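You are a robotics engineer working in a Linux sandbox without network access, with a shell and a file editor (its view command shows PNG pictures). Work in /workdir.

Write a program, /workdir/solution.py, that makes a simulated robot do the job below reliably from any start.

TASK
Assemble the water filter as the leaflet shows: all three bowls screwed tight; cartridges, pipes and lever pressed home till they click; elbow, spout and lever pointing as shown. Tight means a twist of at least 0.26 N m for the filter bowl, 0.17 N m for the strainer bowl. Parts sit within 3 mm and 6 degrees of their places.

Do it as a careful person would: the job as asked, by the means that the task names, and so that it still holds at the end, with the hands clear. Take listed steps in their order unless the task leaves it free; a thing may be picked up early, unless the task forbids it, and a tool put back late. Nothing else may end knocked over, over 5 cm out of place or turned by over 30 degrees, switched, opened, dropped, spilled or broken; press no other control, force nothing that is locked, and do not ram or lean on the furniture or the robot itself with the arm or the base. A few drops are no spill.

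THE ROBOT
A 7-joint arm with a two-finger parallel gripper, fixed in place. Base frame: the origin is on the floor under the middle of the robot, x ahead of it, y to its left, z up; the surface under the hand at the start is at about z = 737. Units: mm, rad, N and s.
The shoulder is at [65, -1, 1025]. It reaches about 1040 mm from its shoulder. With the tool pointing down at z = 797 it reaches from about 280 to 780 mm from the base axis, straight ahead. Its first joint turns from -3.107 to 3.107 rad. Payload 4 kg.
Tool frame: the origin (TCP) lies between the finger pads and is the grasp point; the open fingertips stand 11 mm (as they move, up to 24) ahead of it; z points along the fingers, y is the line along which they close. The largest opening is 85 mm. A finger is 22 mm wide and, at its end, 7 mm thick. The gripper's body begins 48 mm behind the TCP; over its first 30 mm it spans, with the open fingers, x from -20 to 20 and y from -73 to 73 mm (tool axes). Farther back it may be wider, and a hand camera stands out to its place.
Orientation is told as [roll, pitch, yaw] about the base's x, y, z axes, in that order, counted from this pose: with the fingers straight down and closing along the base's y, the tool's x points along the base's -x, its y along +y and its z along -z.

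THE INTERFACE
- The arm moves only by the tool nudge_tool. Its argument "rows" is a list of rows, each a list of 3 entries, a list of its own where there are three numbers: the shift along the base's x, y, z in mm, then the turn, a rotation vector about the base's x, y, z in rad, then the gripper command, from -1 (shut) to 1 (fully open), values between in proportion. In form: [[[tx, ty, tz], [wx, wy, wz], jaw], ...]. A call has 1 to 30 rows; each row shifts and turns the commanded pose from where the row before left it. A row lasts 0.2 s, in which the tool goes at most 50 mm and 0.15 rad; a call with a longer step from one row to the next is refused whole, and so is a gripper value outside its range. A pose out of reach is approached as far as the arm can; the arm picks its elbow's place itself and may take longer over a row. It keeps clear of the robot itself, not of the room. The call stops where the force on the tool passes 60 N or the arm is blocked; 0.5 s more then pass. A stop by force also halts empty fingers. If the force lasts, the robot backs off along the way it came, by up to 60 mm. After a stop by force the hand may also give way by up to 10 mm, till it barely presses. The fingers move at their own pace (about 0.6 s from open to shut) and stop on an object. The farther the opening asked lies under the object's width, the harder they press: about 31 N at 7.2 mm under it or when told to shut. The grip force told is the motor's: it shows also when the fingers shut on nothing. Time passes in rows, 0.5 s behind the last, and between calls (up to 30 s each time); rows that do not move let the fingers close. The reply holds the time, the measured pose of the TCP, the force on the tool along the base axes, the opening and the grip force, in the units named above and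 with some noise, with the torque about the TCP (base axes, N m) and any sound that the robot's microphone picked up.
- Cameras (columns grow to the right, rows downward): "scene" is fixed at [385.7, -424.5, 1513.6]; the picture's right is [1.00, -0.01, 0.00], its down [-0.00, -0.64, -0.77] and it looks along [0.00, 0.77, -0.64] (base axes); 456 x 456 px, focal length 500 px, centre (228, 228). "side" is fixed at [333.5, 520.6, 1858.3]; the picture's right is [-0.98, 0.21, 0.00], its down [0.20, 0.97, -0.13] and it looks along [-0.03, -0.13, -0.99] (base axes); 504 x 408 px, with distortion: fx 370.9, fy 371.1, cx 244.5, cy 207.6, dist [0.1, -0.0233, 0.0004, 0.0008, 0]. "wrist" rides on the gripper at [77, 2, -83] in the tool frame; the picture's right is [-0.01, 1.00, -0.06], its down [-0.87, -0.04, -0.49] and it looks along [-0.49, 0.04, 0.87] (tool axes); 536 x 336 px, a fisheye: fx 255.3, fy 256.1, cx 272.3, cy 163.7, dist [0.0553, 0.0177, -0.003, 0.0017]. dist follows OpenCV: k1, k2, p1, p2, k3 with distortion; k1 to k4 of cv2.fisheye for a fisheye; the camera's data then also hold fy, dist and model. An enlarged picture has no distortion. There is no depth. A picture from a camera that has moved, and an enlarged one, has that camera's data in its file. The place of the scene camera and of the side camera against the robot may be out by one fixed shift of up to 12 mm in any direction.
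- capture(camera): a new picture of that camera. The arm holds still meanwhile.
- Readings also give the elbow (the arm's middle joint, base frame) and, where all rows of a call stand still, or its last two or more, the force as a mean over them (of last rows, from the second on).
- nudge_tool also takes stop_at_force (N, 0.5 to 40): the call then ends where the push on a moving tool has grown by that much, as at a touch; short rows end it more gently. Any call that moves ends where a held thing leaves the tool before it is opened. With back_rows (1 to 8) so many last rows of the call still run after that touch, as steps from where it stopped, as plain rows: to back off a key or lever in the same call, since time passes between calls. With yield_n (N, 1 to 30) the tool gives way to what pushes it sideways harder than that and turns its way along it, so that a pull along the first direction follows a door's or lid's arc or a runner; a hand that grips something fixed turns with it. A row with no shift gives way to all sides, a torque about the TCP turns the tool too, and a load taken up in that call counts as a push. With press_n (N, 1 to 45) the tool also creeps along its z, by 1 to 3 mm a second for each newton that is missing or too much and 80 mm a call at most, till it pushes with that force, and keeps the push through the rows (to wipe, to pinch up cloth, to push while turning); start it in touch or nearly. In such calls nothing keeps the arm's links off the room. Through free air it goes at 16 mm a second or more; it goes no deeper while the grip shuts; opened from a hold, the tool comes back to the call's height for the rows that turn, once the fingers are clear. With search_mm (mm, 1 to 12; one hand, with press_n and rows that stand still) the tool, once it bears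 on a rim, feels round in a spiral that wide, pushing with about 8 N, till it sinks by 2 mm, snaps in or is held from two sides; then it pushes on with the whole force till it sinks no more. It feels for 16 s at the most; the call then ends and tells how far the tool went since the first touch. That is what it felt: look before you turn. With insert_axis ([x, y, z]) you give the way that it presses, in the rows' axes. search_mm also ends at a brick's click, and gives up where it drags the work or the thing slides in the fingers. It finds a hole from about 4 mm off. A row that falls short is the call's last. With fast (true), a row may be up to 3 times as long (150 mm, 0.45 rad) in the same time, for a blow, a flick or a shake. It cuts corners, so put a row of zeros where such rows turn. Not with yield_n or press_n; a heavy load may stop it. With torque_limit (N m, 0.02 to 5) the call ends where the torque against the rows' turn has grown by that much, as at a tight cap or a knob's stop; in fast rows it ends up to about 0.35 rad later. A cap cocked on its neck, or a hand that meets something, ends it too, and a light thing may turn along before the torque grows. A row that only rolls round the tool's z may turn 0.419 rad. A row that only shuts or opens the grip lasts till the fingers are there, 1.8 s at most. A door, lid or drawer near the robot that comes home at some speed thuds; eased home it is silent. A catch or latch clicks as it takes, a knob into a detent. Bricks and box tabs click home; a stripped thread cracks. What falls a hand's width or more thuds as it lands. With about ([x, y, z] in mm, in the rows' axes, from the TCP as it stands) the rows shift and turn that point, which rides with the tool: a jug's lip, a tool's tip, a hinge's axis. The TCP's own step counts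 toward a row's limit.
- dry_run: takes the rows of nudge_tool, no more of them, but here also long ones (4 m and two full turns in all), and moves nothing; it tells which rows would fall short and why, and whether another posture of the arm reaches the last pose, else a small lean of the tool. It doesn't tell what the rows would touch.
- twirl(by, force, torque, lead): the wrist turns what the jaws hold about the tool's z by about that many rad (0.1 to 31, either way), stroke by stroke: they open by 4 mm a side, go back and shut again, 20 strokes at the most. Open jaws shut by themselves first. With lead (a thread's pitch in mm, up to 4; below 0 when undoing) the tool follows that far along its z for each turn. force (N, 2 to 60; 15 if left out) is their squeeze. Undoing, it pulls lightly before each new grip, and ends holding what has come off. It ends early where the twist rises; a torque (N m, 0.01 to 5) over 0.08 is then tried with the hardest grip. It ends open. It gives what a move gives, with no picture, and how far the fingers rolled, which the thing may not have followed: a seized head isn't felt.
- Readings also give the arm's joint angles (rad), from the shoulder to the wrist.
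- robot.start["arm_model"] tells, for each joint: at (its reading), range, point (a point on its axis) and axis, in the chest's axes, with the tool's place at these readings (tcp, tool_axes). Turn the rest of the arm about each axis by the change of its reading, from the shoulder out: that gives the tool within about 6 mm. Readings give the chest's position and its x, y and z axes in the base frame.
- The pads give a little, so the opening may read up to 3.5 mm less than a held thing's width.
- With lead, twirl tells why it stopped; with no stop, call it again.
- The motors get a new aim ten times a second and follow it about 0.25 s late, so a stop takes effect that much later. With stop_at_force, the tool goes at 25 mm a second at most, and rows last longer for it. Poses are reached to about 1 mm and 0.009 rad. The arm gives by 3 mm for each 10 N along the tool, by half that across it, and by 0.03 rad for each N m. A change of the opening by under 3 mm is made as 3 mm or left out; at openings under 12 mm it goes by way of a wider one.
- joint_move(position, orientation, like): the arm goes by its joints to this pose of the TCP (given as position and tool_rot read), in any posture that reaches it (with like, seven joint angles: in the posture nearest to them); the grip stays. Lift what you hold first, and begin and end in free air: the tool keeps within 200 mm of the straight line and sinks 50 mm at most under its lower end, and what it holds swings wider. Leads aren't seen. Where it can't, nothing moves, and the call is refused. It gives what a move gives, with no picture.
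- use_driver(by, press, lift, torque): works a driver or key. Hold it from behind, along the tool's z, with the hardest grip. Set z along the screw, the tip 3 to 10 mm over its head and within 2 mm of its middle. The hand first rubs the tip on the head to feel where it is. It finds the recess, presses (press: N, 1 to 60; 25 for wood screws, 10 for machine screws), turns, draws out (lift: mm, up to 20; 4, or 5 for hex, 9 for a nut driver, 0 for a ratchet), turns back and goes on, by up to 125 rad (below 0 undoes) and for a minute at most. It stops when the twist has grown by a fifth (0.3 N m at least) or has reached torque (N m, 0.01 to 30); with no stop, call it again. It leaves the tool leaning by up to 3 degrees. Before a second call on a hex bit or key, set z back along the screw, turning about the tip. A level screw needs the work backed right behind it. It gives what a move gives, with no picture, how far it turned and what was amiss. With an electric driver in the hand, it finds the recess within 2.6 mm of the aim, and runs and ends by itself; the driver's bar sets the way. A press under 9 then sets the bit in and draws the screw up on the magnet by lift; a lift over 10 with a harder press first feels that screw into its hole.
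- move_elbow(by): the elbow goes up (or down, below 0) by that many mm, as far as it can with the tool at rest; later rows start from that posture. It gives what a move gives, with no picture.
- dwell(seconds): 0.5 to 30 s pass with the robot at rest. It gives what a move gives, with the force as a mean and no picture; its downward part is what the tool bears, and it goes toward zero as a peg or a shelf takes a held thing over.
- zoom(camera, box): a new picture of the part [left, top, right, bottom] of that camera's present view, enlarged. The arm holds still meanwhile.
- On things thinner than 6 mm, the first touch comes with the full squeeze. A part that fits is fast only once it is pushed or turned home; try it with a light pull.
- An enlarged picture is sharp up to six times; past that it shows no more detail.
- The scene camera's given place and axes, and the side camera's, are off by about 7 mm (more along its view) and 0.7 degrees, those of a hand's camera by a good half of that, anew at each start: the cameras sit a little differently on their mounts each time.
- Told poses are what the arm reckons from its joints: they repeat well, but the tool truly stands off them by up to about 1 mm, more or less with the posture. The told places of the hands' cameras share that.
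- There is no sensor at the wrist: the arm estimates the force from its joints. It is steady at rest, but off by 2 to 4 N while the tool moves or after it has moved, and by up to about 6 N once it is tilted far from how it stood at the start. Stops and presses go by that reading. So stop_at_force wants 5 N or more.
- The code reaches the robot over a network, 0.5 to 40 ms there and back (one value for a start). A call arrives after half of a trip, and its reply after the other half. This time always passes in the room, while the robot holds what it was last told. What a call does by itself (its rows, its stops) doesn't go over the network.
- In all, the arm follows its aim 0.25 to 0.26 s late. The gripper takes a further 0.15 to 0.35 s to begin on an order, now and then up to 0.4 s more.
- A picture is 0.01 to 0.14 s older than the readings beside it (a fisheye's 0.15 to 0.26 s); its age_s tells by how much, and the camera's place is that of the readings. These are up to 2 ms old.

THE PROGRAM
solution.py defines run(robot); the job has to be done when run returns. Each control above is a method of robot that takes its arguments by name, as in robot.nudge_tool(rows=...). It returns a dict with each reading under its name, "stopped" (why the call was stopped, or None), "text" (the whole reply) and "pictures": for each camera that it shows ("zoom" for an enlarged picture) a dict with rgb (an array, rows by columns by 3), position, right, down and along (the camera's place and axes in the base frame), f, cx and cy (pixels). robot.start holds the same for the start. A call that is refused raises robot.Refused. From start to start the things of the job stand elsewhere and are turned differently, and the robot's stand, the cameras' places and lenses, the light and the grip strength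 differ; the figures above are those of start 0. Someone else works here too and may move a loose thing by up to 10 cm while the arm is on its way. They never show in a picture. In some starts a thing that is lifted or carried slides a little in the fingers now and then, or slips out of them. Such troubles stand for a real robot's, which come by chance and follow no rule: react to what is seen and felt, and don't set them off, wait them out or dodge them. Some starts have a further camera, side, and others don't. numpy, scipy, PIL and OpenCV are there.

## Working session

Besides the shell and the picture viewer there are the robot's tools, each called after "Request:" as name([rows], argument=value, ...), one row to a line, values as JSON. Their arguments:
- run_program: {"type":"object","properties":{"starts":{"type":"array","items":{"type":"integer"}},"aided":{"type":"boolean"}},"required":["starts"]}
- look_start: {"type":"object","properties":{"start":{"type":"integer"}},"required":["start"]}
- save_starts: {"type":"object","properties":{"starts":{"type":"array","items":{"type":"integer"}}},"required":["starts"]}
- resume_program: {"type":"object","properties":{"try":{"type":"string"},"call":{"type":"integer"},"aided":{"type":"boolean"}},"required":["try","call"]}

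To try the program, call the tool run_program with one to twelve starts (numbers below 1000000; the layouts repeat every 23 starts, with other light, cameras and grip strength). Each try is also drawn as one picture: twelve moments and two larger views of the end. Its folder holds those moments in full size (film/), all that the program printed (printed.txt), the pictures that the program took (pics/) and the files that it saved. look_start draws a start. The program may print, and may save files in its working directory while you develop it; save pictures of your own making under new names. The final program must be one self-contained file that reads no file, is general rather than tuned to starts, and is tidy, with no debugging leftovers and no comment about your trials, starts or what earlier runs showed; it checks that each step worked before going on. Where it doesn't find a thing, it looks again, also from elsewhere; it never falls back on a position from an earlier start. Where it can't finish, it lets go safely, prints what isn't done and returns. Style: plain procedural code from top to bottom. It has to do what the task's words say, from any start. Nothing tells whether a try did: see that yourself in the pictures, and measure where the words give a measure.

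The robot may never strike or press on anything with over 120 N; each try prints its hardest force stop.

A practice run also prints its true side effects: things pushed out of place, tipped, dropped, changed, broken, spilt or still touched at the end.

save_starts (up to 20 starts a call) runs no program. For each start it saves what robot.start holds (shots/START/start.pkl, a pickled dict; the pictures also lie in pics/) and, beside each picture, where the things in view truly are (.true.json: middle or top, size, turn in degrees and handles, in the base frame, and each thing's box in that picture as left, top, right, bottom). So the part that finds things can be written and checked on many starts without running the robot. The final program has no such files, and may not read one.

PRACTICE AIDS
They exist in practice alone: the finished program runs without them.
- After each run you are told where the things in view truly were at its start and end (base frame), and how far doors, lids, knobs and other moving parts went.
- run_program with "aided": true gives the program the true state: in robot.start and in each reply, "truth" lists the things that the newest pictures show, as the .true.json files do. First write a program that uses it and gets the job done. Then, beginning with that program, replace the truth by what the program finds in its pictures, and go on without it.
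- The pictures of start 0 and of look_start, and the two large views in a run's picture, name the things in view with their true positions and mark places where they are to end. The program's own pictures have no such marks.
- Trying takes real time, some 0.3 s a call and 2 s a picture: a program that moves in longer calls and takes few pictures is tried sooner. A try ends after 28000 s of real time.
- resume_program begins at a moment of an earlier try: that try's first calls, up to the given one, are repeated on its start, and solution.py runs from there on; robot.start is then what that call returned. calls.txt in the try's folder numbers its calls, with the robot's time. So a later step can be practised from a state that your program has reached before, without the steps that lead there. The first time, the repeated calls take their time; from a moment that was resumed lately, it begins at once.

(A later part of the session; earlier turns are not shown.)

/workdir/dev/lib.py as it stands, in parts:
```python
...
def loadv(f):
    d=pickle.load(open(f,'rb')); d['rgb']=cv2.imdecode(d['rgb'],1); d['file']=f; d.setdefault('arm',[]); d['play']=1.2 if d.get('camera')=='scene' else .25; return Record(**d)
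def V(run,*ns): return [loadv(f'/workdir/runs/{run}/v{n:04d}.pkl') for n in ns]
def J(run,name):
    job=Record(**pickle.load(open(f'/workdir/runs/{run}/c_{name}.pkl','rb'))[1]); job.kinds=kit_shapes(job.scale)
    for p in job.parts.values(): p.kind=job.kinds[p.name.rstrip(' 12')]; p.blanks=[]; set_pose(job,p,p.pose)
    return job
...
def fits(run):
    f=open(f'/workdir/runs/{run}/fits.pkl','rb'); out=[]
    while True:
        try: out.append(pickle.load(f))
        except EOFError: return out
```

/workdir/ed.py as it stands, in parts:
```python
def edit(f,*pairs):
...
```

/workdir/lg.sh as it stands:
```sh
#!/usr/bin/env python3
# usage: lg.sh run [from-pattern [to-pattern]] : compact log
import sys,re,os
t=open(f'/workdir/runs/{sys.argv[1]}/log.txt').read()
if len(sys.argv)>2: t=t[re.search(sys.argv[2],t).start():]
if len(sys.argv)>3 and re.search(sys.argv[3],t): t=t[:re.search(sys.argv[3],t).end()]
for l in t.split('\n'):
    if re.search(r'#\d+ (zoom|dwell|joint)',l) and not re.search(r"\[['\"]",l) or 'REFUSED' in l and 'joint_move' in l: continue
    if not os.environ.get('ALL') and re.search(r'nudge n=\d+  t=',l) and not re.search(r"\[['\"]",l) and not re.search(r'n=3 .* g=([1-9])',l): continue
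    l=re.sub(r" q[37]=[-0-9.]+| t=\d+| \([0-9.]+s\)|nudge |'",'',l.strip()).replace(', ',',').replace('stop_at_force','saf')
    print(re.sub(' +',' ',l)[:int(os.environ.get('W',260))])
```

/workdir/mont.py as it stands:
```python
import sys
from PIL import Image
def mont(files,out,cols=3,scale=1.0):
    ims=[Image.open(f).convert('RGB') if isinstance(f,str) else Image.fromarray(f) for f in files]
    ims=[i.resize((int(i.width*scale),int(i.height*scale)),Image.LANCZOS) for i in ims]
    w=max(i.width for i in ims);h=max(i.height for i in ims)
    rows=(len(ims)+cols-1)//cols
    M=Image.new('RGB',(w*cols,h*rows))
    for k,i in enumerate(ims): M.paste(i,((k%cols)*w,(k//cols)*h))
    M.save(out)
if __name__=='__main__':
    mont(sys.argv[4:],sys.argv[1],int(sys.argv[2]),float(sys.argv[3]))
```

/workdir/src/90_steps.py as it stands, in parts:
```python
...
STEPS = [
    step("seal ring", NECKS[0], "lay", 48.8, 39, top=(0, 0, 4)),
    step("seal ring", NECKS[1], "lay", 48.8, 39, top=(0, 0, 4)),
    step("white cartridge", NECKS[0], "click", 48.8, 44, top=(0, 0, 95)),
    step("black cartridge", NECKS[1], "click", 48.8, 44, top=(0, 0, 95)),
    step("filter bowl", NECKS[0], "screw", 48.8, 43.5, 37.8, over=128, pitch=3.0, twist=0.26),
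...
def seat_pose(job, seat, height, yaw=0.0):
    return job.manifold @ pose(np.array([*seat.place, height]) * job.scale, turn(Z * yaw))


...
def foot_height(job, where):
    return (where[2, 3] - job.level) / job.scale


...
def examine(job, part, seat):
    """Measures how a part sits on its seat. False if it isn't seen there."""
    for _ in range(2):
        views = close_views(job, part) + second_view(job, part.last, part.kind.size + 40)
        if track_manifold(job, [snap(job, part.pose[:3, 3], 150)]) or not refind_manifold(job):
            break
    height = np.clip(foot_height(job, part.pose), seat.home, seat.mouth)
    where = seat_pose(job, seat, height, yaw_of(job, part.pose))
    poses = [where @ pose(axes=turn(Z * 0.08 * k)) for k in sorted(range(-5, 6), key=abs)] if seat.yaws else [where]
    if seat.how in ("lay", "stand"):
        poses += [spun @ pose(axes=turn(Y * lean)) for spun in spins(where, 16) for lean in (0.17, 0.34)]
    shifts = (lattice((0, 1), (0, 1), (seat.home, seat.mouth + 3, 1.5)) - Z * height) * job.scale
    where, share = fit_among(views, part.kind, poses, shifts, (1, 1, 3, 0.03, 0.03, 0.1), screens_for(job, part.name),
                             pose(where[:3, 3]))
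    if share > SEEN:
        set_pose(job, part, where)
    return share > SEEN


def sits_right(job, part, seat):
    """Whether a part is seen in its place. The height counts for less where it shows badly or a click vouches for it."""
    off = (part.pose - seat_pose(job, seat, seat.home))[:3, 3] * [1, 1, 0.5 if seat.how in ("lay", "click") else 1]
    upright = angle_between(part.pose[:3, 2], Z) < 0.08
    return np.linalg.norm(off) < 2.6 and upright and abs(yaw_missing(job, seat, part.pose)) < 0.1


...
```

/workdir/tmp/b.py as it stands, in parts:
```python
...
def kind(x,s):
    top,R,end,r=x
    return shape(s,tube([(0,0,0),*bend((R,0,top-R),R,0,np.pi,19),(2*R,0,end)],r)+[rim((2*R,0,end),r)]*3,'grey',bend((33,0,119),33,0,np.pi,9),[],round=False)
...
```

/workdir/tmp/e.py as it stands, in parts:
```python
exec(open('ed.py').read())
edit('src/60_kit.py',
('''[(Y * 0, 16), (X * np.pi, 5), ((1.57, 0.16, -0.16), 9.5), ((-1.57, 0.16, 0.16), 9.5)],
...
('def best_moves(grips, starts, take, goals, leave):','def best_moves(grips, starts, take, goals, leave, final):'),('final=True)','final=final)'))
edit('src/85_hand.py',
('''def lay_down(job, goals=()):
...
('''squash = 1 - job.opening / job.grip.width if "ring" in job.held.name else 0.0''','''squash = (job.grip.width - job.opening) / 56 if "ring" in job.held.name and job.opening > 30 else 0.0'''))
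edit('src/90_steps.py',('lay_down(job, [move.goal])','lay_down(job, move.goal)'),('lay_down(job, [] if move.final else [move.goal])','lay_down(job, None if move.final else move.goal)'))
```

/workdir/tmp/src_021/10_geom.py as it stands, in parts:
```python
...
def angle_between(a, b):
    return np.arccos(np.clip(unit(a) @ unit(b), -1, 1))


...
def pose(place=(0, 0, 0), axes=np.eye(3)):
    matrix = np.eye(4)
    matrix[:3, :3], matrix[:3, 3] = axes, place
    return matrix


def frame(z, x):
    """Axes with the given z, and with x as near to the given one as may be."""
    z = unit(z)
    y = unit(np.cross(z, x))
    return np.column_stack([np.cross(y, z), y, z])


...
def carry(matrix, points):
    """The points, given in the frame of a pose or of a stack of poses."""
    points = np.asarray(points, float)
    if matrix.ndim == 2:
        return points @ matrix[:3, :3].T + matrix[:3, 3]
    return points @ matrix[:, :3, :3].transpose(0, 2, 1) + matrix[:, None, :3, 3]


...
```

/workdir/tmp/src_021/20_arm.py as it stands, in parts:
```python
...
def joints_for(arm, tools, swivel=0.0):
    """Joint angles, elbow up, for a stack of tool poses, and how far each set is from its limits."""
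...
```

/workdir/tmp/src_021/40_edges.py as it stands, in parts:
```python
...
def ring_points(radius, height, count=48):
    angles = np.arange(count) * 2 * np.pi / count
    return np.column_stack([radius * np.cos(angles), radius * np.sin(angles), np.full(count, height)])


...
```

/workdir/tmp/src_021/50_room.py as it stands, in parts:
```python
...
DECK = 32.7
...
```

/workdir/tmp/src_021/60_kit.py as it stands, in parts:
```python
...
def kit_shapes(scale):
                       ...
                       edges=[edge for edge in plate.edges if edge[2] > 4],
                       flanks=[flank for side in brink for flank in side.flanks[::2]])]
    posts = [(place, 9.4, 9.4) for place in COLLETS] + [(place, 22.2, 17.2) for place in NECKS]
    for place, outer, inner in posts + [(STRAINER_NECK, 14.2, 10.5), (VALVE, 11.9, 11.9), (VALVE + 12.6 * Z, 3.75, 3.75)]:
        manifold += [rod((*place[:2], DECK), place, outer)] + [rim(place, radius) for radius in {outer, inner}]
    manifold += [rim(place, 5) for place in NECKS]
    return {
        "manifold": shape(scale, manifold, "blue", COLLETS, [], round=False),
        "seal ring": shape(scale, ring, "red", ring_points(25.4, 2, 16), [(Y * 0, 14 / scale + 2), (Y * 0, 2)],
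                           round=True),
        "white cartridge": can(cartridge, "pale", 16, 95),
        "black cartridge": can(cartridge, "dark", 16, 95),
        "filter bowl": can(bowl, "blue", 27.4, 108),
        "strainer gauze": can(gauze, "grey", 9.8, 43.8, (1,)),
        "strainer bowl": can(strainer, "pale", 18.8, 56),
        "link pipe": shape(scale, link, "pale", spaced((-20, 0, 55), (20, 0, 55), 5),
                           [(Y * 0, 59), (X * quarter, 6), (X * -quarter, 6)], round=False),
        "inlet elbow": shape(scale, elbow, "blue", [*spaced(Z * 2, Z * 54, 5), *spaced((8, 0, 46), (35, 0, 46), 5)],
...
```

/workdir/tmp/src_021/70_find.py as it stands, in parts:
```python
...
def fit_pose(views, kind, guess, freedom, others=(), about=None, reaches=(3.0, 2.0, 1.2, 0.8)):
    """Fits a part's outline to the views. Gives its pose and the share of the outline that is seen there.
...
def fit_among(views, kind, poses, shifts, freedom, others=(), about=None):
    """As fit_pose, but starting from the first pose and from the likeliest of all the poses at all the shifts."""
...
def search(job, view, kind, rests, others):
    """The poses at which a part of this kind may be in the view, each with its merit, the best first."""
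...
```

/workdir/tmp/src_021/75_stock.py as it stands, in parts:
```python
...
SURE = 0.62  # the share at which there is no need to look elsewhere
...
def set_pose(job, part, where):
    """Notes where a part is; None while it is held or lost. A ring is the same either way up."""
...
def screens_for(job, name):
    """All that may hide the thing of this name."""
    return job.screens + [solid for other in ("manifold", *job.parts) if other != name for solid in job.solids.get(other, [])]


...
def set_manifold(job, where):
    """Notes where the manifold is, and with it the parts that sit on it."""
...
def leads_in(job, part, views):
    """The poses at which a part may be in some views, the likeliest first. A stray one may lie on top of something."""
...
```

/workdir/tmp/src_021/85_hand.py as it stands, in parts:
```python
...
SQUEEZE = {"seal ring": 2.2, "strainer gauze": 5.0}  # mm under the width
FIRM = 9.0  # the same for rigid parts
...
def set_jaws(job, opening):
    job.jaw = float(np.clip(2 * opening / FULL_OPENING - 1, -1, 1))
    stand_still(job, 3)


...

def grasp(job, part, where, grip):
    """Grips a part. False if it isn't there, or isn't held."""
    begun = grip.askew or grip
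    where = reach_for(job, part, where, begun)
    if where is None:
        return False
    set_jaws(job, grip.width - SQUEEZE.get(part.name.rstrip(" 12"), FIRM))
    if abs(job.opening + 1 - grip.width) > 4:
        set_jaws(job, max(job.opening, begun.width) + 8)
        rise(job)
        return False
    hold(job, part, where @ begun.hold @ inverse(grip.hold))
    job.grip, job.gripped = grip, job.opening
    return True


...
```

```bash
cd /workdir && cat > dev/t_ring.py <<'E'
import sys,glob
ARGS=sys.argv[1:]
sys.path.insert(0,'/workdir/dev')
from lib import *
from multiprocessing import Pool
def one(run):
    out=[]
    n=[pickle.load(open(f'/workdir/runs/{run}/c_{k}.pkl','rb'))[0] for k in range(3)]
    man=None
    for who,ns,g,w,q in fits(run):
        if ns[0]>n[2]: break
        if who=='track_manifold' and q>.45: man=w
        if who!='examine': continue
        k=0 if ns[0]<=n[1] else 1
        job=J(run,str(k)); set_manifold(job,pose([*man[:2,3],job.level],frame(Z,man[:3,0])))
        vs=V(run,*ns); kind=job.kinds['seal ring']
        for nm in ('seal ring 1','seal ring 2'): job.solids[nm]=[]
        home=seat_pose(job,STEPS[k],DECK)
        h,s=fit_pose(vs,kind,home,(1,1,0.5,0.005,0.005,0.001),screens_for(job,'x'))
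        out.append('%s free q%.2f foot %.1f tilt %4.1f | home q%.2f %s tilt %.1f  diff %.2f'%(run,q,foot_height(job,w),np.degrees(angle_between(w[:3,2],Z)),s,(h-home)[:3,3].round(1),np.degrees(angle_between(h[:3,2],Z)),q-s))
    return out
runs=[os.path.basename(d) for a in ARGS for d in sorted(glob.glob(f'/workdir/runs/{a}*'))]
with Pool(8) as p: rows=sum(p.map(one,runs),[])
rows.sort(key=lambda r: float(r.split()[-1]))
print('\n'.join(rows[:3]+['...']+rows[-24:]))
E
OMP_NUM_THREADS=1 python dev/t_ring.py 020 021
```

```text
020_start54 free q0.73 foot 34.6 tilt  1.6 | home q0.78 [ 0.5 -0.5  0.4] tilt 0.0  diff -0.04
020_start54 free q0.73 foot 34.9 tilt  8.2 | home q0.75 [ 0.2 -0.4  0.4] tilt 0.0  diff -0.02
021_start12 free q0.77 foot 35.2 tilt  7.0 | home q0.80 [-0.8 -0.5  0.4] tilt 0.0  diff -0.02
...
020_start56 free q0.78 foot 34.8 tilt  0.7 | home q0.75 [-0.2  0.1  0.6] tilt 0.0  diff 0.03
021_start15 free q0.80 foot 34.1 tilt  0.4 | home q0.77 [-0.7 -0.1  0.5] tilt 0.0  diff 0.03
021_start69 free q0.75 foot 34.2 tilt  0.3 | home q0.73 [ 0.3 -0.3  0.4] tilt 0.1  diff 0.03
020_start48 free q0.77 foot 34.1 tilt  0.7 | home q0.74 [-0.3 -0.4  0.4] tilt 0.1  diff 0.04
020_start54 free q0.76 foot 34.1 tilt  0.5 | home q0.73 [-0.1 -0.2  0.4] tilt 0.0  diff 0.04
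021_start12 free q0.79 foot 34.8 tilt  8.2 | home q0.75 [-1.3 -0.3  0.3] tilt 0.0  diff 0.04
021_start15 free q0.79 foot 34.1 tilt  0.4 | home q0.75 [-0.4 -0.2  0.5] tilt 0.0  diff 0.04
021_start17 free q0.79 foot 34.1 tilt  0.4 | home q0.75 [-0.3  0.2  0.4] tilt 0.0  diff 0.04
021_start21 free q0.74 foot 35.6 tilt  8.3 | home q0.70 [ 0.1 -0.2  0.5] tilt 0.0  diff 0.04
020_start50 free q0.78 foot 34.6 tilt  0.2 | home q0.73 [ 0.1 -0.   0.6] tilt 0.0  diff 0.05
020_start53 free q0.74 foot 34.4 tilt  0.4 | home q0.70 [-0.1 -0.3  0.6] tilt 0.0  diff 0.05
021_start17 free q0.78 foot 34.5 tilt  0.2 | home q0.73 [-0.1 -0.1  0.5] tilt 0.0  diff 0.05
021_start19 free q0.79 foot 34.5 tilt  0.6 | home q0.75 [-0.4 -0.1  0.5] tilt 0.0  diff 0.05
021_start21 free q0.73 foot 35.9 tilt  8.7 | home q0.68 [ 0.  -0.1  0.5] tilt 0.0  diff 0.05
021_start18 free q0.42 foot 50.3 tilt 19.0 | home q0.36 [-0.3  0.3  0.2] tilt 0.0  diff 0.06
021_start21 free q0.77 foot 34.7 tilt  1.3 | home q0.71 [-0.2 -0.3  0.6] tilt 0.0  diff 0.06
021_start18 free q0.40 foot 41.3 tilt  9.6 | home q0.33 [0.8 0.3 0.3] tilt 0.0  diff 0.07
021_start18 free q0.40 foot 41.5 tilt  9.7 | home q0.33 [0.9 0.  0.3] tilt 0.0  diff 0.08
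021_start18 free q0.42 foot 43.6 tilt 19.1 | home q0.34 [-0.3  0.5  0.2] tilt 0.0  diff 0.08
021_start18 free q0.43 foot 39.5 tilt  0.3 | home q0.33 [1.1 0.3 0.2] tilt 0.0  diff 0.10
021_start18 free q0.42 foot 39.5 tilt  0.3 | home q0.32 [ 1.1 -0.1  0.2] tilt 0.0  diff 0.10
021_start18 free q0.87 foot 41.8 tilt 17.0 | home q0.57 [-0.1  0.2  0.3] tilt 0.0  diff 0.30
020_start46 free q0.85 foot 42.2 tilt 16.8 | home q0.47 [-0.1  0.6  0.3] tilt 0.0  diff 0.38
021_start12 free q0.87 foot 42.0 tilt 17.2 | home q0.44 [0.2 0.3 0.3] tilt 0.0  diff 0.43
```

```bash
cd /workdir && cat src/70_find.py | sed -n 150,225p; python3 - <<'E'
import re,glob,collections
Q=collections.defaultdict(list)
for f in glob.glob('/workdir/runs/02[01]_*/log.txt')+glob.glob('/workdir/runs/019_*/log.txt'):
    t=open(f).read()
    for m in re.finditer(r'fit examine .* q=(\S+) .*\n> examine (\w+ \w+).*? (True|False)',t): Q[m[2]].append(float(m[1]))
for k,v in Q.items(): print(k,len(v),sorted(x for x in v if x<.66), 'median',sorted(v)[len(v)//2])
E
```

```text
    pixels, normals = drawn(view, where, *outline(kind, where, view.pose[:3, 3]))
    windows = np.lib.stride_tricks.sliding_window_view(maps, (2 * reach + 1,) * 2, (1, 2))

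    def mean_at(layers, pixels):
        cells = np.clip(np.round(pixels / cell).astype(int) + reach + 1, 0, np.array(windows.shape[2:0:-1]) - 1)
        return windows[layers, cells[:, 1], cells[:, 0]].mean(0)

    every = len(pixels) // 70 + 1
    colour = mean_at(WAYS + COLOURS.index(kind.colour), project(view, carry(where, kind.spots)))
    return mean_at(ways_of(normals[::every]), pixels[::every]) * (0.15 + 0.85 * colour)


def padded(maps, reach):
    return np.pad(maps, ((0, 0),) + ((2 * reach + 1,) * 2,) * 2, constant_values=0.15)


def match_near(view, maps, cell, kind, where, reach):
    """Slides a part's outline over the maps. Gives the best merit and the pose there."""
    merit, middle = merits_round(view, maps, cell, kind, where, reach), carry(where, kind.middle)
    best = np.array(np.unravel_index(merit.argmax(), merit.shape))[::-1] - reach
    return merit.max(), shifted(where, on_level(view, project(view, middle) + best * cell, middle[2]) - middle)


def fit_any_way(job, views, part):
    """As fit_pose, for a part that lies near its last place but may be turned any way, as on top of something."""
    kind, others = part.kind, screens_for(job, part.name)
    tilted = [turn(job.chance.normal(0, 0.18, 3)) @ turn(Z * yaw) @ lie[:3, :3]
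              for lie in kind.rests for yaw in np.arange(0, 2 * np.pi, 0.025)]
    poses = [pose(part.last, axes) @ pose(-kind.middle) for axes in (*tilted, *Rotation.random(900, 0).as_matrix())]
    rounds = ((kind.size / 13, 11, 30, 0.2), (kind.size / 20, 5, 12, 0.08), (max(kind.size / 45, 1.3), 4, 6, 0.0))
    for grain, reach, kept, spread in rounds:
        shifts = lattice(*[(-reach, reach + 1)] * 3) * grain
        merit = np.zeros((len(poses), len(shifts)), np.float32)
        for view in views:
            cell = grain / pixel_size(view, part.last)
            maps = padded(cue_maps(job, view, (), cell), 2 * reach)
            cells = np.round((project(view, part.last + shifts) - project(view, part.last)) / cell).astype(int)
            column, row = np.clip(cells + 2 * reach, 0, 4 * reach).T
            merit += [merits_round(view, maps, cell, kind, where, 2 * reach)[row, column] for where in poses]
        poses = np.array([shifted(where, shifts[k]) for where, k in zip(poses, merit.argmax(1))])
        sunk = np.maximum(-gaps_of(job, kind.balls, poses, (part.name,)) / grain - 1, 0)
        best = poses[np.argsort(0.05 * sunk - merit.max(1))[:kept]]
        poses = [turned_about(where, carry(where, kind.middle), vector)
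                 for where in best for vector in job.chance.normal(0, spread, (16, 3))]
    return max((fit_pose(views, kind, where, (3, 3, 3, 0.1, 0.1, 0.1), others) for where in best), key=lambda fit: fit[1])


def search(job, view, kind, rests, others):
    """The poses at which a part of this kind may be in the view, each with its merit, the best first."""
    middle = on_level(view, np.array(view.rgb.shape[1::-1]) / 2, job.level)
    grain = max(kind.size / 30, 1.5)
    cell, reach = grain / pixel_size(view, middle), int(42 / grain)
    maps = cue_maps(job, view, others, cell)
    promise = maps[:WAYS].max(0) * ndimage.maximum_filter(maps[WAYS + COLOURS.index(kind.colour)], 5) > 0.4
    wider, matches = padded(maps, reach), []
    for row, column in lattice((reach, maps.shape[1], 2 * reach), (reach, maps.shape[2], 2 * reach)).astype(int):
        if promise[row - reach:row + reach, column - reach:column + reach].sum() < 8:
            continue
        for lie in rests:
            place = on_level(view, np.array([column, row]) * cell, job.level + carry(lie, kind.middle)[2])
            if over_worktop(job, place, [170, 60]):
                count = 1 if kind.round and abs(lie[2, 2]) > 0.9 else int(2 * kind.size / grain)
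                for yaw in np.arange(count) * 2 * np.pi / count:
                    where = pose([*place[:2], job.level], turn(Z * yaw)) @ lie
                    matches.append(match_near(view, wider, cell, kind, where, reach))
    matches = [match for match in matches if over_worktop(job, carry(match[1], kind.middle), [120, 8])]
    found = []
    for merit, where in sorted(matches, key=lambda match: -match[0])[:60]:
        if len(found) < 6 and merit > 0.2 and all(apart(kind, where, other) > 14 for _, _, other in found):
            fitted, share = fit_pose([view], kind, where, ON_TABLE, others, reaches=(1.5 * grain, grain, 1.0))
            found.append((np.sqrt(merit * share), fitted, where))
    return [entry[:2] for entry in sorted(found, key=lambda entry: -entry[0])]


seal ring 68 [0.4, 0.4, 0.42, 0.42, 0.42, 0.43] median 0.78
white cartridge 32 [] median 0.83
black cartridge 30 [] median 0.84
filter bowl 108 [] median 0.85
strainer gauze 27 [0.54] median 0.81
strainer bowl 55 [0.59] median 0.76
link pipe 38 [0.39, 0.39] median 0.91
inlet elbow 54 [] median 0.76
tap lever 38 [] median 0.86
curved spout 35 [] median 0.81
```

```bash
cd /workdir; python3 - <<'P'
exec(open('ed.py').read())
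edit('src/85_hand.py',
('''def grasp(job, part, where, grip):''','''def touch_round(job, width):
    """Shuts the fingers across a ring so lightly that it still fits over its neck, which may take a few goes."""
    asked = width - 1.6
    set_jaws(job, asked)
    for _ in range(3):
        miss = width - 1.35 - job.opening
        if not 0.4 < abs(miss) < 3:
            break
        set_jaws(job, width + 12)
        asked += 0.6 * miss
        set_jaws(job, asked)


def grasp(job, part, where, grip):'''),
('''    set_jaws(job, grip.width - SQUEEZE.get(part.name.rstrip(" 12"), FIRM))
''','''    if "ring" in part.name and grip.width > 30:
        touch_round(job, grip.width)
    else:
        set_jaws(job, grip.width - SQUEEZE.get(part.name.rstrip(" 12"), FIRM))
'''))
edit('src/90_steps.py',
(('''    where, share = fit_among(views, part.kind, poses, shifts, (1, 1, 3, 0.03, 0.03, 0.1)''','def sits_right'),
'''    others = screens_for(job, part.name)
    where, share = fit_among(views, part.kind, poses, shifts, (1, 1, 3, 0.03, 0.03, 0.1), others, pose(where[:3, 3]))
    if seat.how == "lay":
        flat = fit_pose(views, part.kind, seat_pose(job, seat, seat.home), (1, 1, 0.5, 0.005, 0.005, 0.001), others)
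        where, share = flat if flat[1] > max(share - 0.1, SURE) else (where, share)
    seen = share > (SURE if seat.how == "lay" else 0.5)
    if seen:
        set_pose(job, part, where)
    return seen


'''))
P
sed -n '/^def examine/,/^def plan_turn/p' src/90_steps.py; cat ed.py; cat dev/drops.py
```

```text
def examine(job, part, seat):
    """Measures how a part sits on its seat. False if it isn't seen there."""
    for _ in range(2):
        views = close_views(job, part) + second_view(job, part.last, part.kind.size + 40)
        if track_manifold(job, [snap(job, part.pose[:3, 3], 150)]) or not refind_manifold(job):
            break
    height = np.clip(foot_height(job, part.pose), seat.home, seat.mouth)
    where = seat_pose(job, seat, height, yaw_of(job, part.pose))
    poses = [where @ pose(axes=turn(Z * 0.08 * k)) for k in sorted(range(-5, 6), key=abs)] if seat.yaws else [where]
    if seat.how in ("lay", "stand"):
        poses += [spun @ pose(axes=turn(Y * lean)) for spun in spins(where, 16) for lean in (0.17, 0.34)]
    shifts = (lattice((0, 1), (0, 1), (seat.home, seat.mouth + 3, 1.5)) - Z * height) * job.scale
    others = screens_for(job, part.name)
    where, share = fit_among(views, part.kind, poses, shifts, (1, 1, 3, 0.03, 0.03, 0.1), others, pose(where[:3, 3]))
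    if seat.how == "lay":
        flat = fit_pose(views, part.kind, seat_pose(job, seat, seat.home), (1, 1, 0.5, 0.005, 0.005, 0.001), others)
        where, share = flat if flat[1] > max(share - 0.1, SURE) else (where, share)
    seen = share > (SURE if seat.how == "lay" else 0.5)
    if seen:
        set_pose(job, part, where)
    return seen


def sits_right(job, part, seat):
    """Whether a part is seen in its place. The height counts for less where it shows badly or a click vouches for it."""
    off = (part.pose - seat_pose(job, seat, seat.home))[:3, 3] * [1, 1, 0.5 if seat.how in ("lay", "click") else 1]
    upright = angle_between(part.pose[:3, 2], Z) < 0.08
    return np.linalg.norm(off) < 2.6 and upright and abs(yaw_missing(job, seat, part.pose)) < 0.1


def plan_turn(job, part, seat):
def edit(f,*pairs):
    s=open(f).read()
    for a,b in pairs:
        if isinstance(a,tuple):
            i=s.index(a[0]); j=s.index(a[1],i+1) if a[1] else len(s); s=s[:i]+b+s[j:]
        else:
            assert a in s,a; s=s.replace(a,b)
    open(f,'w').write(s)
_swing, _ease = swing_to, ease_over
_R = np.random.default_rng(int(time.time() * 1000) % 100000); _DROPPED = set()
def swing_to(job, joints):
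    far = np.linalg.norm((tool_at(job.arm, joints[None])[0] - job.tool)[:2, 3])
    if job.held and job.held.name not in _DROPPED and _R.random() < far / 250:
        _DROPPED.add(job.held.name)
        _swing(job, job.joints + (joints - job.joints) * _R.uniform(.1, .9))
        p = carry(held_pose(job), job.held.kind.middle); jaw = job.jaw
        log('DROP', job.held.name, 'at', (carry(inverse(job.manifold), p) / job.scale).round(0), 'from edge %.0f' % (carry(inverse(job.worktop), p)[1] - job.extent[0][1]))
        set_jaws(job, job.opening + 12); set_jaws(job, (jaw + 1) * FULL_OPENING / 2); rest(job, 3); peek(job, job.held.name)
        return False
    return _swing(job, joints)
def ease_over(job, seat, yaw):
    e = _R.choice([-1.0, 1.0]); m = job.manifold; log('OFFSET', e)
    job.manifold = shifted(m, job.tool[:3, 1] * e * 0.8); _ease(job, seat, yaw); job.manifold = m
def run(robot):
    job = begin(robot); take_stock(job, learn_room(job))
    for seat in STEPS:
        do_step(job, seat)
    checkpoint(job, 'end'); stand_clear(job)
```

```bash
cd /workdir && sed -n 36,49p src/60_kit.py; python3 - <<'P'
exec(open('ed.py').read())
edit('src/60_kit.py',
('''ring_points(25.4, 2, 16), [(Y * 0, 14 / scale + 2), (Y * 0, 2)],
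                           round=True),''','''ring_points(25.4, 2, 16),
                           [(Y * 0, 14 / scale + 2), (Y * 0, 2), (Y * 1.25, 27)], round=True),'''))
P
cat > dev/x3.py <<'E'
import sys; sys.path.insert(0,'/workdir/dev')
from lib import *
run='021_start18'; job=J(run,'0'); part=job.parts['seal ring 1']; set_pose(job,part,None); part.strayed=True
for f in sorted(glob.glob(f'/workdir/runs/{run}/v01[0-3]*.pkl')):
    v=loadv(f)
    if v.n>104:
        t=time.time(); L=leads_in(job,part,[v]); print(v.n,v.tag,[(carry(w,part.kind.middle).round(0).tolist(),round(w[2,2],2)) for w in L],'%.1fs'%(time.time()-t))
E
OMP_NUM_THREADS=1 python dev/x3.py
```

```text
def shape(scale, pieces, colour, spots, rests, usual=(0,), **more):
    """A kind of part at the kit's scale. Its colour shows at the spots; a rest is a turn and its middle's height."""
    solids = [Record(round=s.round, into=pose(s.into[:3, 3] * scale, s.into[:3, :3]), half=s.half * scale)
              for piece in pieces for s in piece.solids]
    edges = np.array([e for piece in pieces for e in piece.edges]).reshape(-1, 6) * np.repeat([scale, 1], 3)
    flanks = np.array([f for piece in pieces for f in piece.flanks]).reshape(-1, 7) * np.repeat([scale, 1, scale], [3, 3, 1])
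    spots = np.array(spots, float) * scale
    middle = spots.mean(0)
    balls = np.vstack([np.pad(edges[::3, :3], ((0, 0), (0, 1))), flanks[flanks[:, 6] < 7 * scale][::3][:, [0, 1, 2, 6]]])
    return Record(solids=solids, edges=edges, flanks=flanks, colour=colour, spots=spots, middle=middle, balls=balls,
                  usual=usual, size=np.linalg.norm(balls[:, :3] - middle, axis=1).max(),
                  rests=[pose(Z * height * scale, turn(vector)) @ pose(-middle) for vector, height in rests], **more)

107 locate/call/look_at [([459.0, 231.0, 793.0], np.float64(0.32)), ([205.0, 311.0, 763.0], np.float64(0.31))] 1.8s
110 locate/call/look_at [([459.0, 231.0, 793.0], np.float64(0.32)), ([205.0, 311.0, 763.0], np.float64(0.31))] 1.7s
113 overview/call/look_at [] 1.4s
116 overview/call/look_at [] 1.3s
119 overview/call/look_at [([464.0, 235.0, 793.0], np.float64(0.32)), ([469.0, 213.0, 793.0], np.float64(0.32))] 1.4s
122 overview/call/look_at [] 1.2s
125 overview/call/look_at [] 1.2s
128 overview/call/look_at [] 1.2s
131 overview/call/look_at [] 1.6s
134 overview/call/look_at [([457.0, 233.0, 793.0], np.float64(0.32)), ([476.0, 290.0, 763.0], np.float64(0.32)), ([466.0, 257.0, 763.0], np.float64(0.32))] 1.8s
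137 overview/call/look_at [] 1.3s
```

```bash
cd /workdir && W=170 ./lg.sh 021_start14 "checkpoint 3 " "STEP 3" 2>/dev/null | sed -E 's/: the (push|torque).*//' | grep -v -E "genexpr" | awk '!/see_in_hand/ || (++k%2==0)' | head -75
```

```text
checkpoint 3 184 real 1076
> plan_moves black cartridge [(1.4,tilt 90 w 30,True)] @193
fit reach_for v[197] q=0.81 d=[0. 0.2 0. ] rot=[0.0,0.0,0.0]
#198 n=6 {saf: 9} p=[101.6,703.2,760.4] F=[0.9,-0.4,0.9] M=[0.08,0.38,0.05] w=53.1 g=0.0 
#199 n=3 p=[101.5,703.3,761.8] F=[1.01,-0.32,1.06] M=[0.04,0.32,0.14] w=30.1 g=68.9 
#200 n=6 {saf: 12} p=[101.4,703.5,821.7] F=[-0.8,-0.2,-0.7] M=[0.14,-0.09,-0.19] w=30.1 g=69.1 
#206 n=1 p=[274.1,336.4,890.0] F=[0.6,-0.3,-2.9] M=[0.05,-0.39,-0.24] w=30.1 g=68.9 ["out of reach,approached as far as the arm can: row 1 (row 1: the arm would meet the 
#207 n=1 p=[274.1,336.5,890.0] F=[0.7,-0.2,-3.1] M=[0.07,-0.41,-0.25] w=30.1 g=68.9 ["out of reach,approached as far as the arm can: row 1 (row 1: the arm would meet the 
#208 n=1 p=[274.1,336.4,890.0] F=[0.7,-0.3,-3.0] M=[0.07,-0.41,-0.24] w=30.1 g=68.8 ["out of reach,approached as far as the arm can: row 1 (row 1: the arm would meet the 
#209 n=2 p=[274.1,336.4,890.0] F=[0.6,-0.2,-3.1] M=[0.07,-0.42,-0.26] w=30.1 g=68.9 ["out of reach,approached as far as the arm can: row 1 (row 1: the arm would meet the 
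> travel False @209
fit see_in_hand v[211,212] q=0.63 d=[-0.3 0.3 0. ] rot=[0.0,-0.0,-0.0]
#213 n=1 p=[274.1,336.4,890.0] F=[0.6,-0.3,-3.0] M=[0.06,-0.39,-0.24] w=30.1 g=69.1 ["out of reach,approached as far as the arm can: row 1 (row 1: the arm would meet the 
#214 n=1 p=[274.0,336.5,890.0] F=[0.6,-0.2,-3.0] M=[0.06,-0.4,-0.25] w=30.1 g=68.6 ["out of reach,approached as far as the arm can: row 1 (row 1: the arm would meet the r
#215 n=1 p=[274.1,336.4,890.0] F=[0.5,-0.2,-2.9] M=[0.06,-0.39,-0.25] w=30.1 g=69.1 ["out of reach,approached as far as the arm can: row 1 (row 1: the arm would meet the 
#216 n=2 p=[274.0,336.5,890.0] F=[0.5,-0.2,-3.1] M=[0.06,-0.41,-0.25] w=30.1 g=69.0 ["out of reach,approached as far as the arm can: row 1 (row 1: the arm would meet the 
> travel False @216
fit see_in_hand v[218,219] q=0.64 d=[-0. -0. 0.1] rot=[0.0,-0.0,-0.0]
#220 n=1 p=[274.1,336.4,890.0] F=[0.5,-0.3,-2.9] M=[0.06,-0.37,-0.23] w=30.1 g=68.9 ["out of reach,approached as far as the arm can: row 1 (row 1: the arm would meet the 
#221 n=1 p=[274.0,336.5,890.0] F=[0.5,-0.3,-2.9] M=[0.07,-0.4,-0.24] w=30.1 g=68.8 ["out of reach,approached as far as the arm can: row 1 (row 1: the arm would meet the r
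#222 n=1 p=[274.1,336.4,890.0] F=[0.6,-0.3,-2.9] M=[0.05,-0.4,-0.23] w=30.1 g=69.0 ["out of reach,approached as far as the arm can: row 1 (row 1: the arm would meet the r
#223 n=2 p=[274.1,336.5,890.0] F=[0.4,-0.2,-2.8] M=[0.03,-0.37,-0.25] w=30.1 g=69.1 ["out of reach,approached as far as the arm can: row 1 (row 1: the arm would meet the 
> travel False @223
fit see_in_hand v[225,226] q=0.64 d=[-0. -0. 0.] rot=[0.0,-0.0,-0.0]
#227 n=1 p=[274.1,336.4,890.0] F=[0.5,-0.2,-2.9] M=[0.05,-0.39,-0.24] w=30.1 g=68.3 ["out of reach,approached as far as the arm can: row 1 (row 1: the arm would meet the 
#228 n=1 p=[274.1,336.4,890.0] F=[0.5,-0.1,-2.9] M=[0.06,-0.38,-0.27] w=30.1 g=68.8 ["out of reach,approached as far as the arm can: row 1 (row 1: the arm would meet the 
#229 n=1 p=[274.1,336.4,890.0] F=[0.5,-0.1,-2.9] M=[0.05,-0.39,-0.26] w=30.1 g=68.5 ["out of reach,approached as far as the arm can: row 1 (row 1: the arm would meet the 
#230 n=2 p=[274.1,336.4,890.0] F=[0.5,-0.2,-2.8] M=[0.05,-0.37,-0.25] w=30.1 g=68.5 ["out of reach,approached as far as the arm can: row 1 (row 1: the arm would meet the 
> travel False @230
fit see_in_hand v[232,233] q=0.64 d=[-0.1 0.1 0. ] rot=[0.0,-0.0,-0.0]
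> hover None @233
> put_on_seat False foot [ 26. -17.7 113.7] @233
> hover None @233
fit see_in_hand v[241,242] q=0.84 d=[ 0.1 -0.1 0.3] rot=[0.0,0.0,-0.0]
#243 n=2 {saf: 8} p=[588.7,-31.4,765.8] F=[-0.7,-0.7,-0.4] M=[0.18,0.02,0.04] w=30.1 g=68.8 
#244 n=4 {saf: 7} p=[588.5,-31.7,761.8] F=[-1.2,0.7,-0.6] M=[-0.09,-0.07,0.04] w=30.1 g=68.9 ["stopped in row 4: the force on the tool changed by as much as was asked; th
> lay_down None @246
> plan_moves black cartridge [(1.3,tilt 90 w 30,True)] @258
fit reach_for v[262] q=0.84 d=[-0.2 0.2 0. ] rot=[0.0,-0.0,-0.0]
#263 n=6 {saf: 9} p=[589.0,-33.3,761.4] F=[-0.8,-0.3,-0.4] M=[-0.04,0.05,-0.13] w=53.8 g=0.2 
#264 n=3 p=[588.9,-33.4,761.4] F=[-0.81,-0.49,-0.11] M=[-0.01,0.02,-0.16] w=29.4 g=75.1 
#265 n=6 {saf: 12} p=[588.9,-33.5,821.9] F=[-0.7,-1.0,-2.2] M=[0.28,-0.11,-0.3] w=29.4 g=75.2 
#271 n=3 p=[270.4,347.4,911.0] F=[1.2,-0.2,-2.1] M=[0.15,-0.18,-0.05] w=29.4 g=75.1 
#272 n=2 p=[272.2,341.6,897.9] F=[-0.1,-0.7,-2.1] M=[-0.1,-0.18,0.0] w=29.4 g=75.0 ["out of reach,approached as far as the arm can: row 2 (row 2: the arm would meet the r
#273 n=2 p=[272.2,341.6,897.7] F=[0.0,-0.6,-2.0] M=[-0.09,-0.19,0.0] w=29.4 g=75.4 ["out of reach,approached as far as the arm can: row 1 (row 1: the arm would meet the r
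#274 n=3 p=[272.2,341.6,897.7] F=[-0.1,-0.6,-2.1] M=[-0.12,-0.19,-0.04] w=29.4 g=74.7 ["out of reach,approached as far as the arm can: row 1 (row 1: the arm would meet th
> travel False @274
fit see_in_hand v[276,277] q=0.63 d=[-0. 0.4 0.1] rot=[0.0,-0.0,-0.0]
#278 n=2 p=[272.2,341.6,897.7] F=[0.0,-0.7,-2.0] M=[-0.1,-0.19,-0.02] w=29.4 g=75.1 ["out of reach,approached as far as the arm can: row 1 (row 1: the arm would meet the 
#279 n=1 p=[272.2,341.6,897.7] F=[0.0,-0.6,-2.2] M=[-0.08,-0.22,0.0] w=29.4 g=75.7 ["out of reach,approached as far as the arm can: row 1 (row 1: the arm would meet the r
#280 n=1 p=[272.2,341.6,897.7] F=[0.0,-0.7,-2.1] M=[-0.09,-0.21,-0.02] w=29.4 g=74.5 ["out of reach,approached as far as the arm can: row 1 (row 1: the arm would meet the
#281 n=2 p=[272.2,341.6,897.7] F=[0.0,-0.6,-2.1] M=[-0.1,-0.19,-0.03] w=29.4 g=74.6 ["out of reach,approached as far as the arm can: row 1 (row 1: the arm would meet the 
> travel False @281
fit see_in_hand v[283,284] q=0.62 d=[-0. 0.1 0. ] rot=[0.0,-0.0,-0.0]
#285 n=2 p=[272.2,341.6,897.7] F=[-0.1,-0.6,-2.0] M=[-0.11,-0.18,-0.02] w=29.4 g=74.7 ["out of reach,approached as far as the arm can: row 1 (row 1: the arm would meet th
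#286 n=1 p=[272.2,341.6,897.7] F=[-0.1,-0.6,-2.1] M=[-0.1,-0.2,-0.03] w=29.4 g=75.1 ["out of reach,approached as far as the arm can: row 1 (row 1: the arm would meet the 
#287 n=1 p=[272.2,341.6,897.7] F=[-0.1,-0.8,-2.1] M=[-0.11,-0.19,0.01] w=29.4 g=74.9 ["out of reach,approached as far as the arm can: row 1 (row 1: the arm would meet the
#288 n=2 p=[272.2,341.6,897.7] F=[-0.1,-0.7,-2.2] M=[-0.09,-0.2,-0.01] w=29.4 g=75.0 ["out of reach,approached as far as the arm can: row 1 (row 1: the arm would meet the
> travel False @288
fit see_in_hand v[290,291] q=0.62 d=[-0. 0. 0.] rot=[0.0,-0.0,-0.0]
#292 n=2 p=[272.2,341.6,897.7] F=[0.0,-0.7,-2.1] M=[-0.09,-0.19,-0.02] w=29.4 g=75.4 ["out of reach,approached as far as the arm can: row 1 (row 1: the arm would meet the
#293 n=1 p=[272.2,341.6,897.7] F=[0.0,-0.7,-2.0] M=[-0.1,-0.19,-0.02] w=29.4 g=74.9 ["out of reach,approached as far as the arm can: row 1 (row 1: the arm would meet the 
#294 n=1 p=[272.2,341.6,897.7] F=[-0.1,-0.7,-2.1] M=[-0.09,-0.16,-0.04] w=29.4 g=74.6 ["out of reach,approached as far as the arm can: row 1 (row 1: the arm would meet th
#295 n=2 p=[272.2,341.6,897.7] F=[0.0,-0.8,-2.0] M=[-0.1,-0.19,-0.01] w=29.4 g=75.1 ["out of reach,approached as far as the arm can: row 1 (row 1: the arm would meet the 
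> travel False @295
fit see_in_hand v[297,298] q=0.63 d=[-0. 0. 0.] rot=[0.0,0.0,-0.0]
> hover None @298
> put_on_seat False foot [ 31.8 -19.9 121.5] @298
> hover None @298
fit see_in_hand v[306,307] q=0.84 d=[-0. -0. 0.3] rot=[0.0,0.0,-0.0]
#308 n=2 {saf: 8} p=[588.8,-31.5,765.3] F=[-0.4,0.4,-1.8] M=[0.03,0.02,0.14] w=29.4 g=74.5 
#309 n=4 {saf: 7} p=[589.6,-31.8,761.4] F=[-0.3,-0.5,0.0] M=[0.31,-0.03,-0.08] w=29.4 g=75.2 
> lay_down None @311
> plan_moves black cartridge [(1.3,tilt 90 w 30,True)] @323
fit reach_for v[327] q=0.85 d=[-0.3 0. 0. ] rot=[0.0,-0.0,-0.0]
```

```bash
cd /workdir; grep -h -o -E "row [0-9]+: [^)]*\)" runs/0*/log.txt | sed -E 's/row [0-9]+: //; s/[0-9.]+/N/g' | sort | uniq -c | sort -rn | head; grep -c "would meet" runs/0*/log.txt | grep -v ":0"; grep -h REFUSED runs/02[01]*/log.txt | sed -E 's/[0-9.]+/N/g' | sort | uniq -c | sort -rn | head; grep -n -E '"(robot|stand|body)' src/*.py; grep -E "#(205|206|270|272) " runs/021_start14/log.txt | cut -c1-420
```

```text
    471 the torque grew by the amount asked; the commanded pose is now the measured one'] (Ns)
    183 the force on the tool changed by as much as was asked; the commanded pose now lies on the row's line, as far along as the tool got"] (Ns)
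     64 the arm would meet the robot's body; short by N mm and N rad)
     39 it sank and bears again, or is held from two sides; the commanded pose is now the measured one'] (Ns)
     11 the held thing left the tool; the commanded pose is now the measured one'] (Ns)
      9 joint N, N at its end (N is at the shoulder)
      2 the force on the tool passed its limit at N N (the readings are from after the stop)
runs/017_start0/log.txt:19
runs/021_start14/log.txt:36
runs/021_start18/log.txt:1
runs/021_start69/log.txt:8
    288    REFUSED joint_move it found no way there; nothing moved
src/90_steps.py:17:    step("strainer gauze", STRAINER_NECK, "stand", 44.7, 33.5),
src/90_steps.py:193:    if seat.how in ("lay", "stand"):
src/90_steps.py:365:        if part.seated and sits_right(job, part, seat) and (part.fast or seat.how in ("lay", "stand")):
   #205 nudge n=7  t=446 p=[273.8, 336.5, 890.0] F=[0.6, -0.1, -2.9] M=[0.07, -0.39, -0.27] w=30.1 g=69.3 q3=-0.05 q7=2.47  (1.3s)
   #206 nudge n=1  t=447 p=[274.1, 336.4, 890.0] F=[0.6, -0.3, -2.9] M=[0.05, -0.39, -0.24] w=30.1 g=68.9 q3=-0.05 q7=2.46 ["out of reach, approached as far as the arm can: row 1 (row 1: the arm would meet the robot's body; short by 11.0 mm and 0.017 rad)"] (0.5s)
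   #270 joint n=0 dq=0.02 dp=[ 0.1  0.2 -0.5] t=607 p=[266.8, 358.6, 941.9] F=[0.3, -1.3, -3.3] M=[0.15, -0.45, 0.17] w=29.4 g=75.1 q3=-0.02 q7=2.49  (2.7s)
   #272 nudge n=2  t=609 p=[272.2, 341.6, 897.9] F=[-0.1, -0.7, -2.1] M=[-0.1, -0.18, 0.0] w=29.4 g=75.0 q3=-0.02 q7=2.48 ["out of reach, approached as far as the arm can: row 2 (row 2: the arm would meet the robot's body; short by 8.0 mm and 0.035 rad)"] (0.6s)
```

```bash
cd /workdir && sed -n '/^def overview/,$p' src/50_room.py; grep -n "^def " src/50_room.py
```

```text
def overview(job, lean=0.0):
    """Pictures that cover the worktop."""
    places = [(-340, 330), (-340, 100), (0, 40), (340, 100), (340, 330)]
    views = [look_at(job, on_worktop(job, *place), 215, 400, Z - lean * job.worktop[:3, 1]) for place in places]
    return [view for view in views if view]


def learn_room(job):
    """Measures the manifold, the worktop and the leaflet. Gives pictures of the worktop, or None."""
    glide(job, shifted(job.tool, Z * max(job.level + 350 - job.tool[2, 3], 1)), stop_at_force=20)
    job.solids["unseen"] = [box(np.eye(4), (-2000, -2000, 0), (2000, 2000, job.level + 290))]
    if not find_manifold(job):
        return None
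    face_worktop(job)
    set_leaflet(job, job.worktop @ pose(80 * Y, turn(X * (np.pi / 2 - LEAFLET_LEAN))), 440, 20)
    job.solids["unseen"] = [box(job.worktop, (-2000, -2000, -100), (2000, 2000, 60))] + [
        box(job.worktop @ pose(X * side * 700), (-490, -200, 0), (490, 400, 175)) for side in (-1, 1)]
    job.solids["wall"] = [box(job.worktop, (-2000, 300, 0), (2000, 900, 2000))]
    if not measure_manifold(job):
        return None
    face_worktop(job)
    job.solids["wall"] = [box(job.worktop, (-2000, 220, 0), (2000, 900, 2000))]
    views = overview(job)
    job.worktop, job.extent = find_worktop(job, views)
    view = look_at(job, on_worktop(job, 0, 330, 125), 300, 450, Z - 0.6 * job.worktop[:3, 1])
    if not view:
        return None
    set_leaflet(job, *find_leaflet(job, view), 2)
    (left, front), (right, back) = job.extent
    lean = pose(Y * (back - 300), turn(X * (np.pi / 2 - LEAFLET_LEAN)))
    job.solids["table"] = [box(job.worktop, (-2000, -2000, -100), (2000, 2000, 0))]
    job.solids["wall"] = [box(job.worktop, (-2000, back, 0), (2000, 900, 2000))]
    job.solids["next leaflets"] = [box(job.worktop @ lean, (right + 28, 0, -300), (right + 600, 330, 0)),
                                   box(job.worktop @ lean, (left - 600, 0, -300), (left - 150, 330, 0))]
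    job.clutter = [box(job.worktop, (left - 600, front - 100, 0), (left - 28, back, 58)),
                   box(job.worktop, (right + 25, front - 300, 0), (right + 600, back, 33))]
    return views


14:def on_manifold(job, points):
18:def blue_spots(view, level):
33:def spot_manifold(job, view):
50:def landmark_edges(job, view, reach):
66:def collet_spots(job, view):
78:def calibrate(job, views):
100:def top_view(view, where, low, high, step=1.0):
108:def find_worktop(job, views):
129:def find_leaflet(job, view):
152:def on_worktop(job, along, back, up=0.0):
157:def find_manifold(job):
169:def measure_manifold(job):
180:def set_leaflet(job, face, width, spare):
187:def face_worktop(job):
194:def overview(job, lean=0.0):
201:def learn_room(job):
```

```bash
cd /workdir && cat > dev/x4.py <<'E'
import sys,re; sys.path.insert(0,'/workdir/dev')
from lib import *
for run in ('017_start0','021_start14','021_start18','021_start69'):
    job=Record(**pickle.load(open(f'/workdir/runs/{run}/c_0.pkl','rb'))[1])
    L=open(f'/workdir/runs/{run}/log.txt').read().split('\n'); done=set()
    for l in L:
        if 'would meet' in l:
            n=int(re.search(r'#(\d+)',l)[1]); p=np.array(eval(re.search(r'p=(\[.*?\])',l)[1]))
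            key=tuple((p/5).round())
            if key in done: continue
            done.add(key)
            f=next(f for f in sorted(glob.glob(f'/workdir/runs/{run}/v*.pkl')) if int(f[-8:-4])>n); v=loadv(f)
            if np.linalg.norm(v.tool[:3,3]-p)>3: print(run,n,p,'no view',l[-60:]); continue
            w=carry(v.tool,-job.arm.hand_length*Z); q=joints_for(job.arm,v.tool[None])[0][0]
            print(run,n,p,'z',v.tool[:3,2],'x',v.tool[:3,0],'wrist',w.round(0),'r',np.hypot(*(w-job.arm.points[0])[:2]).round(0),'q',q)
print(job.arm.points,job.arm.hand_length,job.arm.range,job.level)
E
OMP_NUM_THREADS=1 python dev/x4.py; ls runs/021_start14/film | head -20
```

```text
017_start0 861 [  7.5 465.3 970.9] no view t the robot's body; short by 10.0 mm and 0.087 rad)"] (0.4s)
017_start0 893 [-18.3 459.4 952.6] z [ 0.14  0.67 -0.73] x [ 0.91 -0.38 -0.18] wrist [ -62.  253. 1178.] r 280.0 q [2.01 0.23 0.   2.29 1.61 0.43 2.33]
017_start0 912 [128.4 284.  960.3] no view et the robot's body; short by 5.0 mm and 0.087 rad)"] (0.4s)
017_start0 1027 [ -5.6 452.1 944.7] z [ 0.16  0.65 -0.74] x [ 0.92 -0.37 -0.13] wrist [ -54.  251. 1175.] r 276.0 q [1.99 0.23 0.   2.3  1.6  0.42 2.39]
017_start0 1275 [ -9.9 459.7 954.1] no view et the robot's body; short by 3.0 mm and 0.052 rad)"] (0.8s)
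017_start0 1783 [-81.  463.1 883.7] no view t the robot's body; short by 10.0 mm and 0.052 rad)"] (1.2s)
021_start14 206 [274.1 336.4 890. ] z [0.95 0.32 0.02] x [ 0.04 -0.19  0.98] wrist [-19. 238. 884.] r 251.0 q [1.89 1.24 0.   2.39 1.57 1.59 2.46]
021_start14 272 [272.2 341.6 897.9] z [0.94 0.34 0.01] x [ 0.06 -0.18  0.98] wrist [-19. 238. 895.] r 251.0 q [1.89 1.2  0.   2.41 1.59 1.59 2.48]
021_start18 867 [296.9 249.9 858.9] z [1.   0.04 0.  ] x [ 0.   -0.1   0.99] wrist [-12. 238. 858.] r 249.0 q [1.86 1.32 0.   2.35 1.35 1.45 2.52]
021_start69 325 [240.9 395.8 935.8] z [ 0.86  0.51 -0.  ] x [ 0.01 -0.01  1.  ] wrist [-26. 239. 937.] r 254.0 q [1.91 1.06 0.   2.45 1.75 1.64 2.76]
[[  60.1     0.09  896.3 ]
 [  60.13   -5.3  1024.7 ]
 [  60.06  -11.65 1235.07]
 [  60.05   -5.33 1445.45]
 [  60.      1.06 1653.83]
 [  60.03    1.26 1759.81]
 [  60.04    1.41 1927.31]] 309.50120000004785 [[-3.05  3.05]
 [-2.2   2.2 ]
 [-3.05  3.05]
 [ 0.03  2.53]
 [-3.05  3.05]
 [-2.04  2.04]
 [-3.05  3.05]] 737.3641267879727
00_0s.png
01_38s.png
02_145s.png
03_208s.png
04_296s.png
05_438s.png
06_694s.png
07_999s.png
08_1229s.png
09_1438s.png
10_1776s.png
11_2027s.png
```

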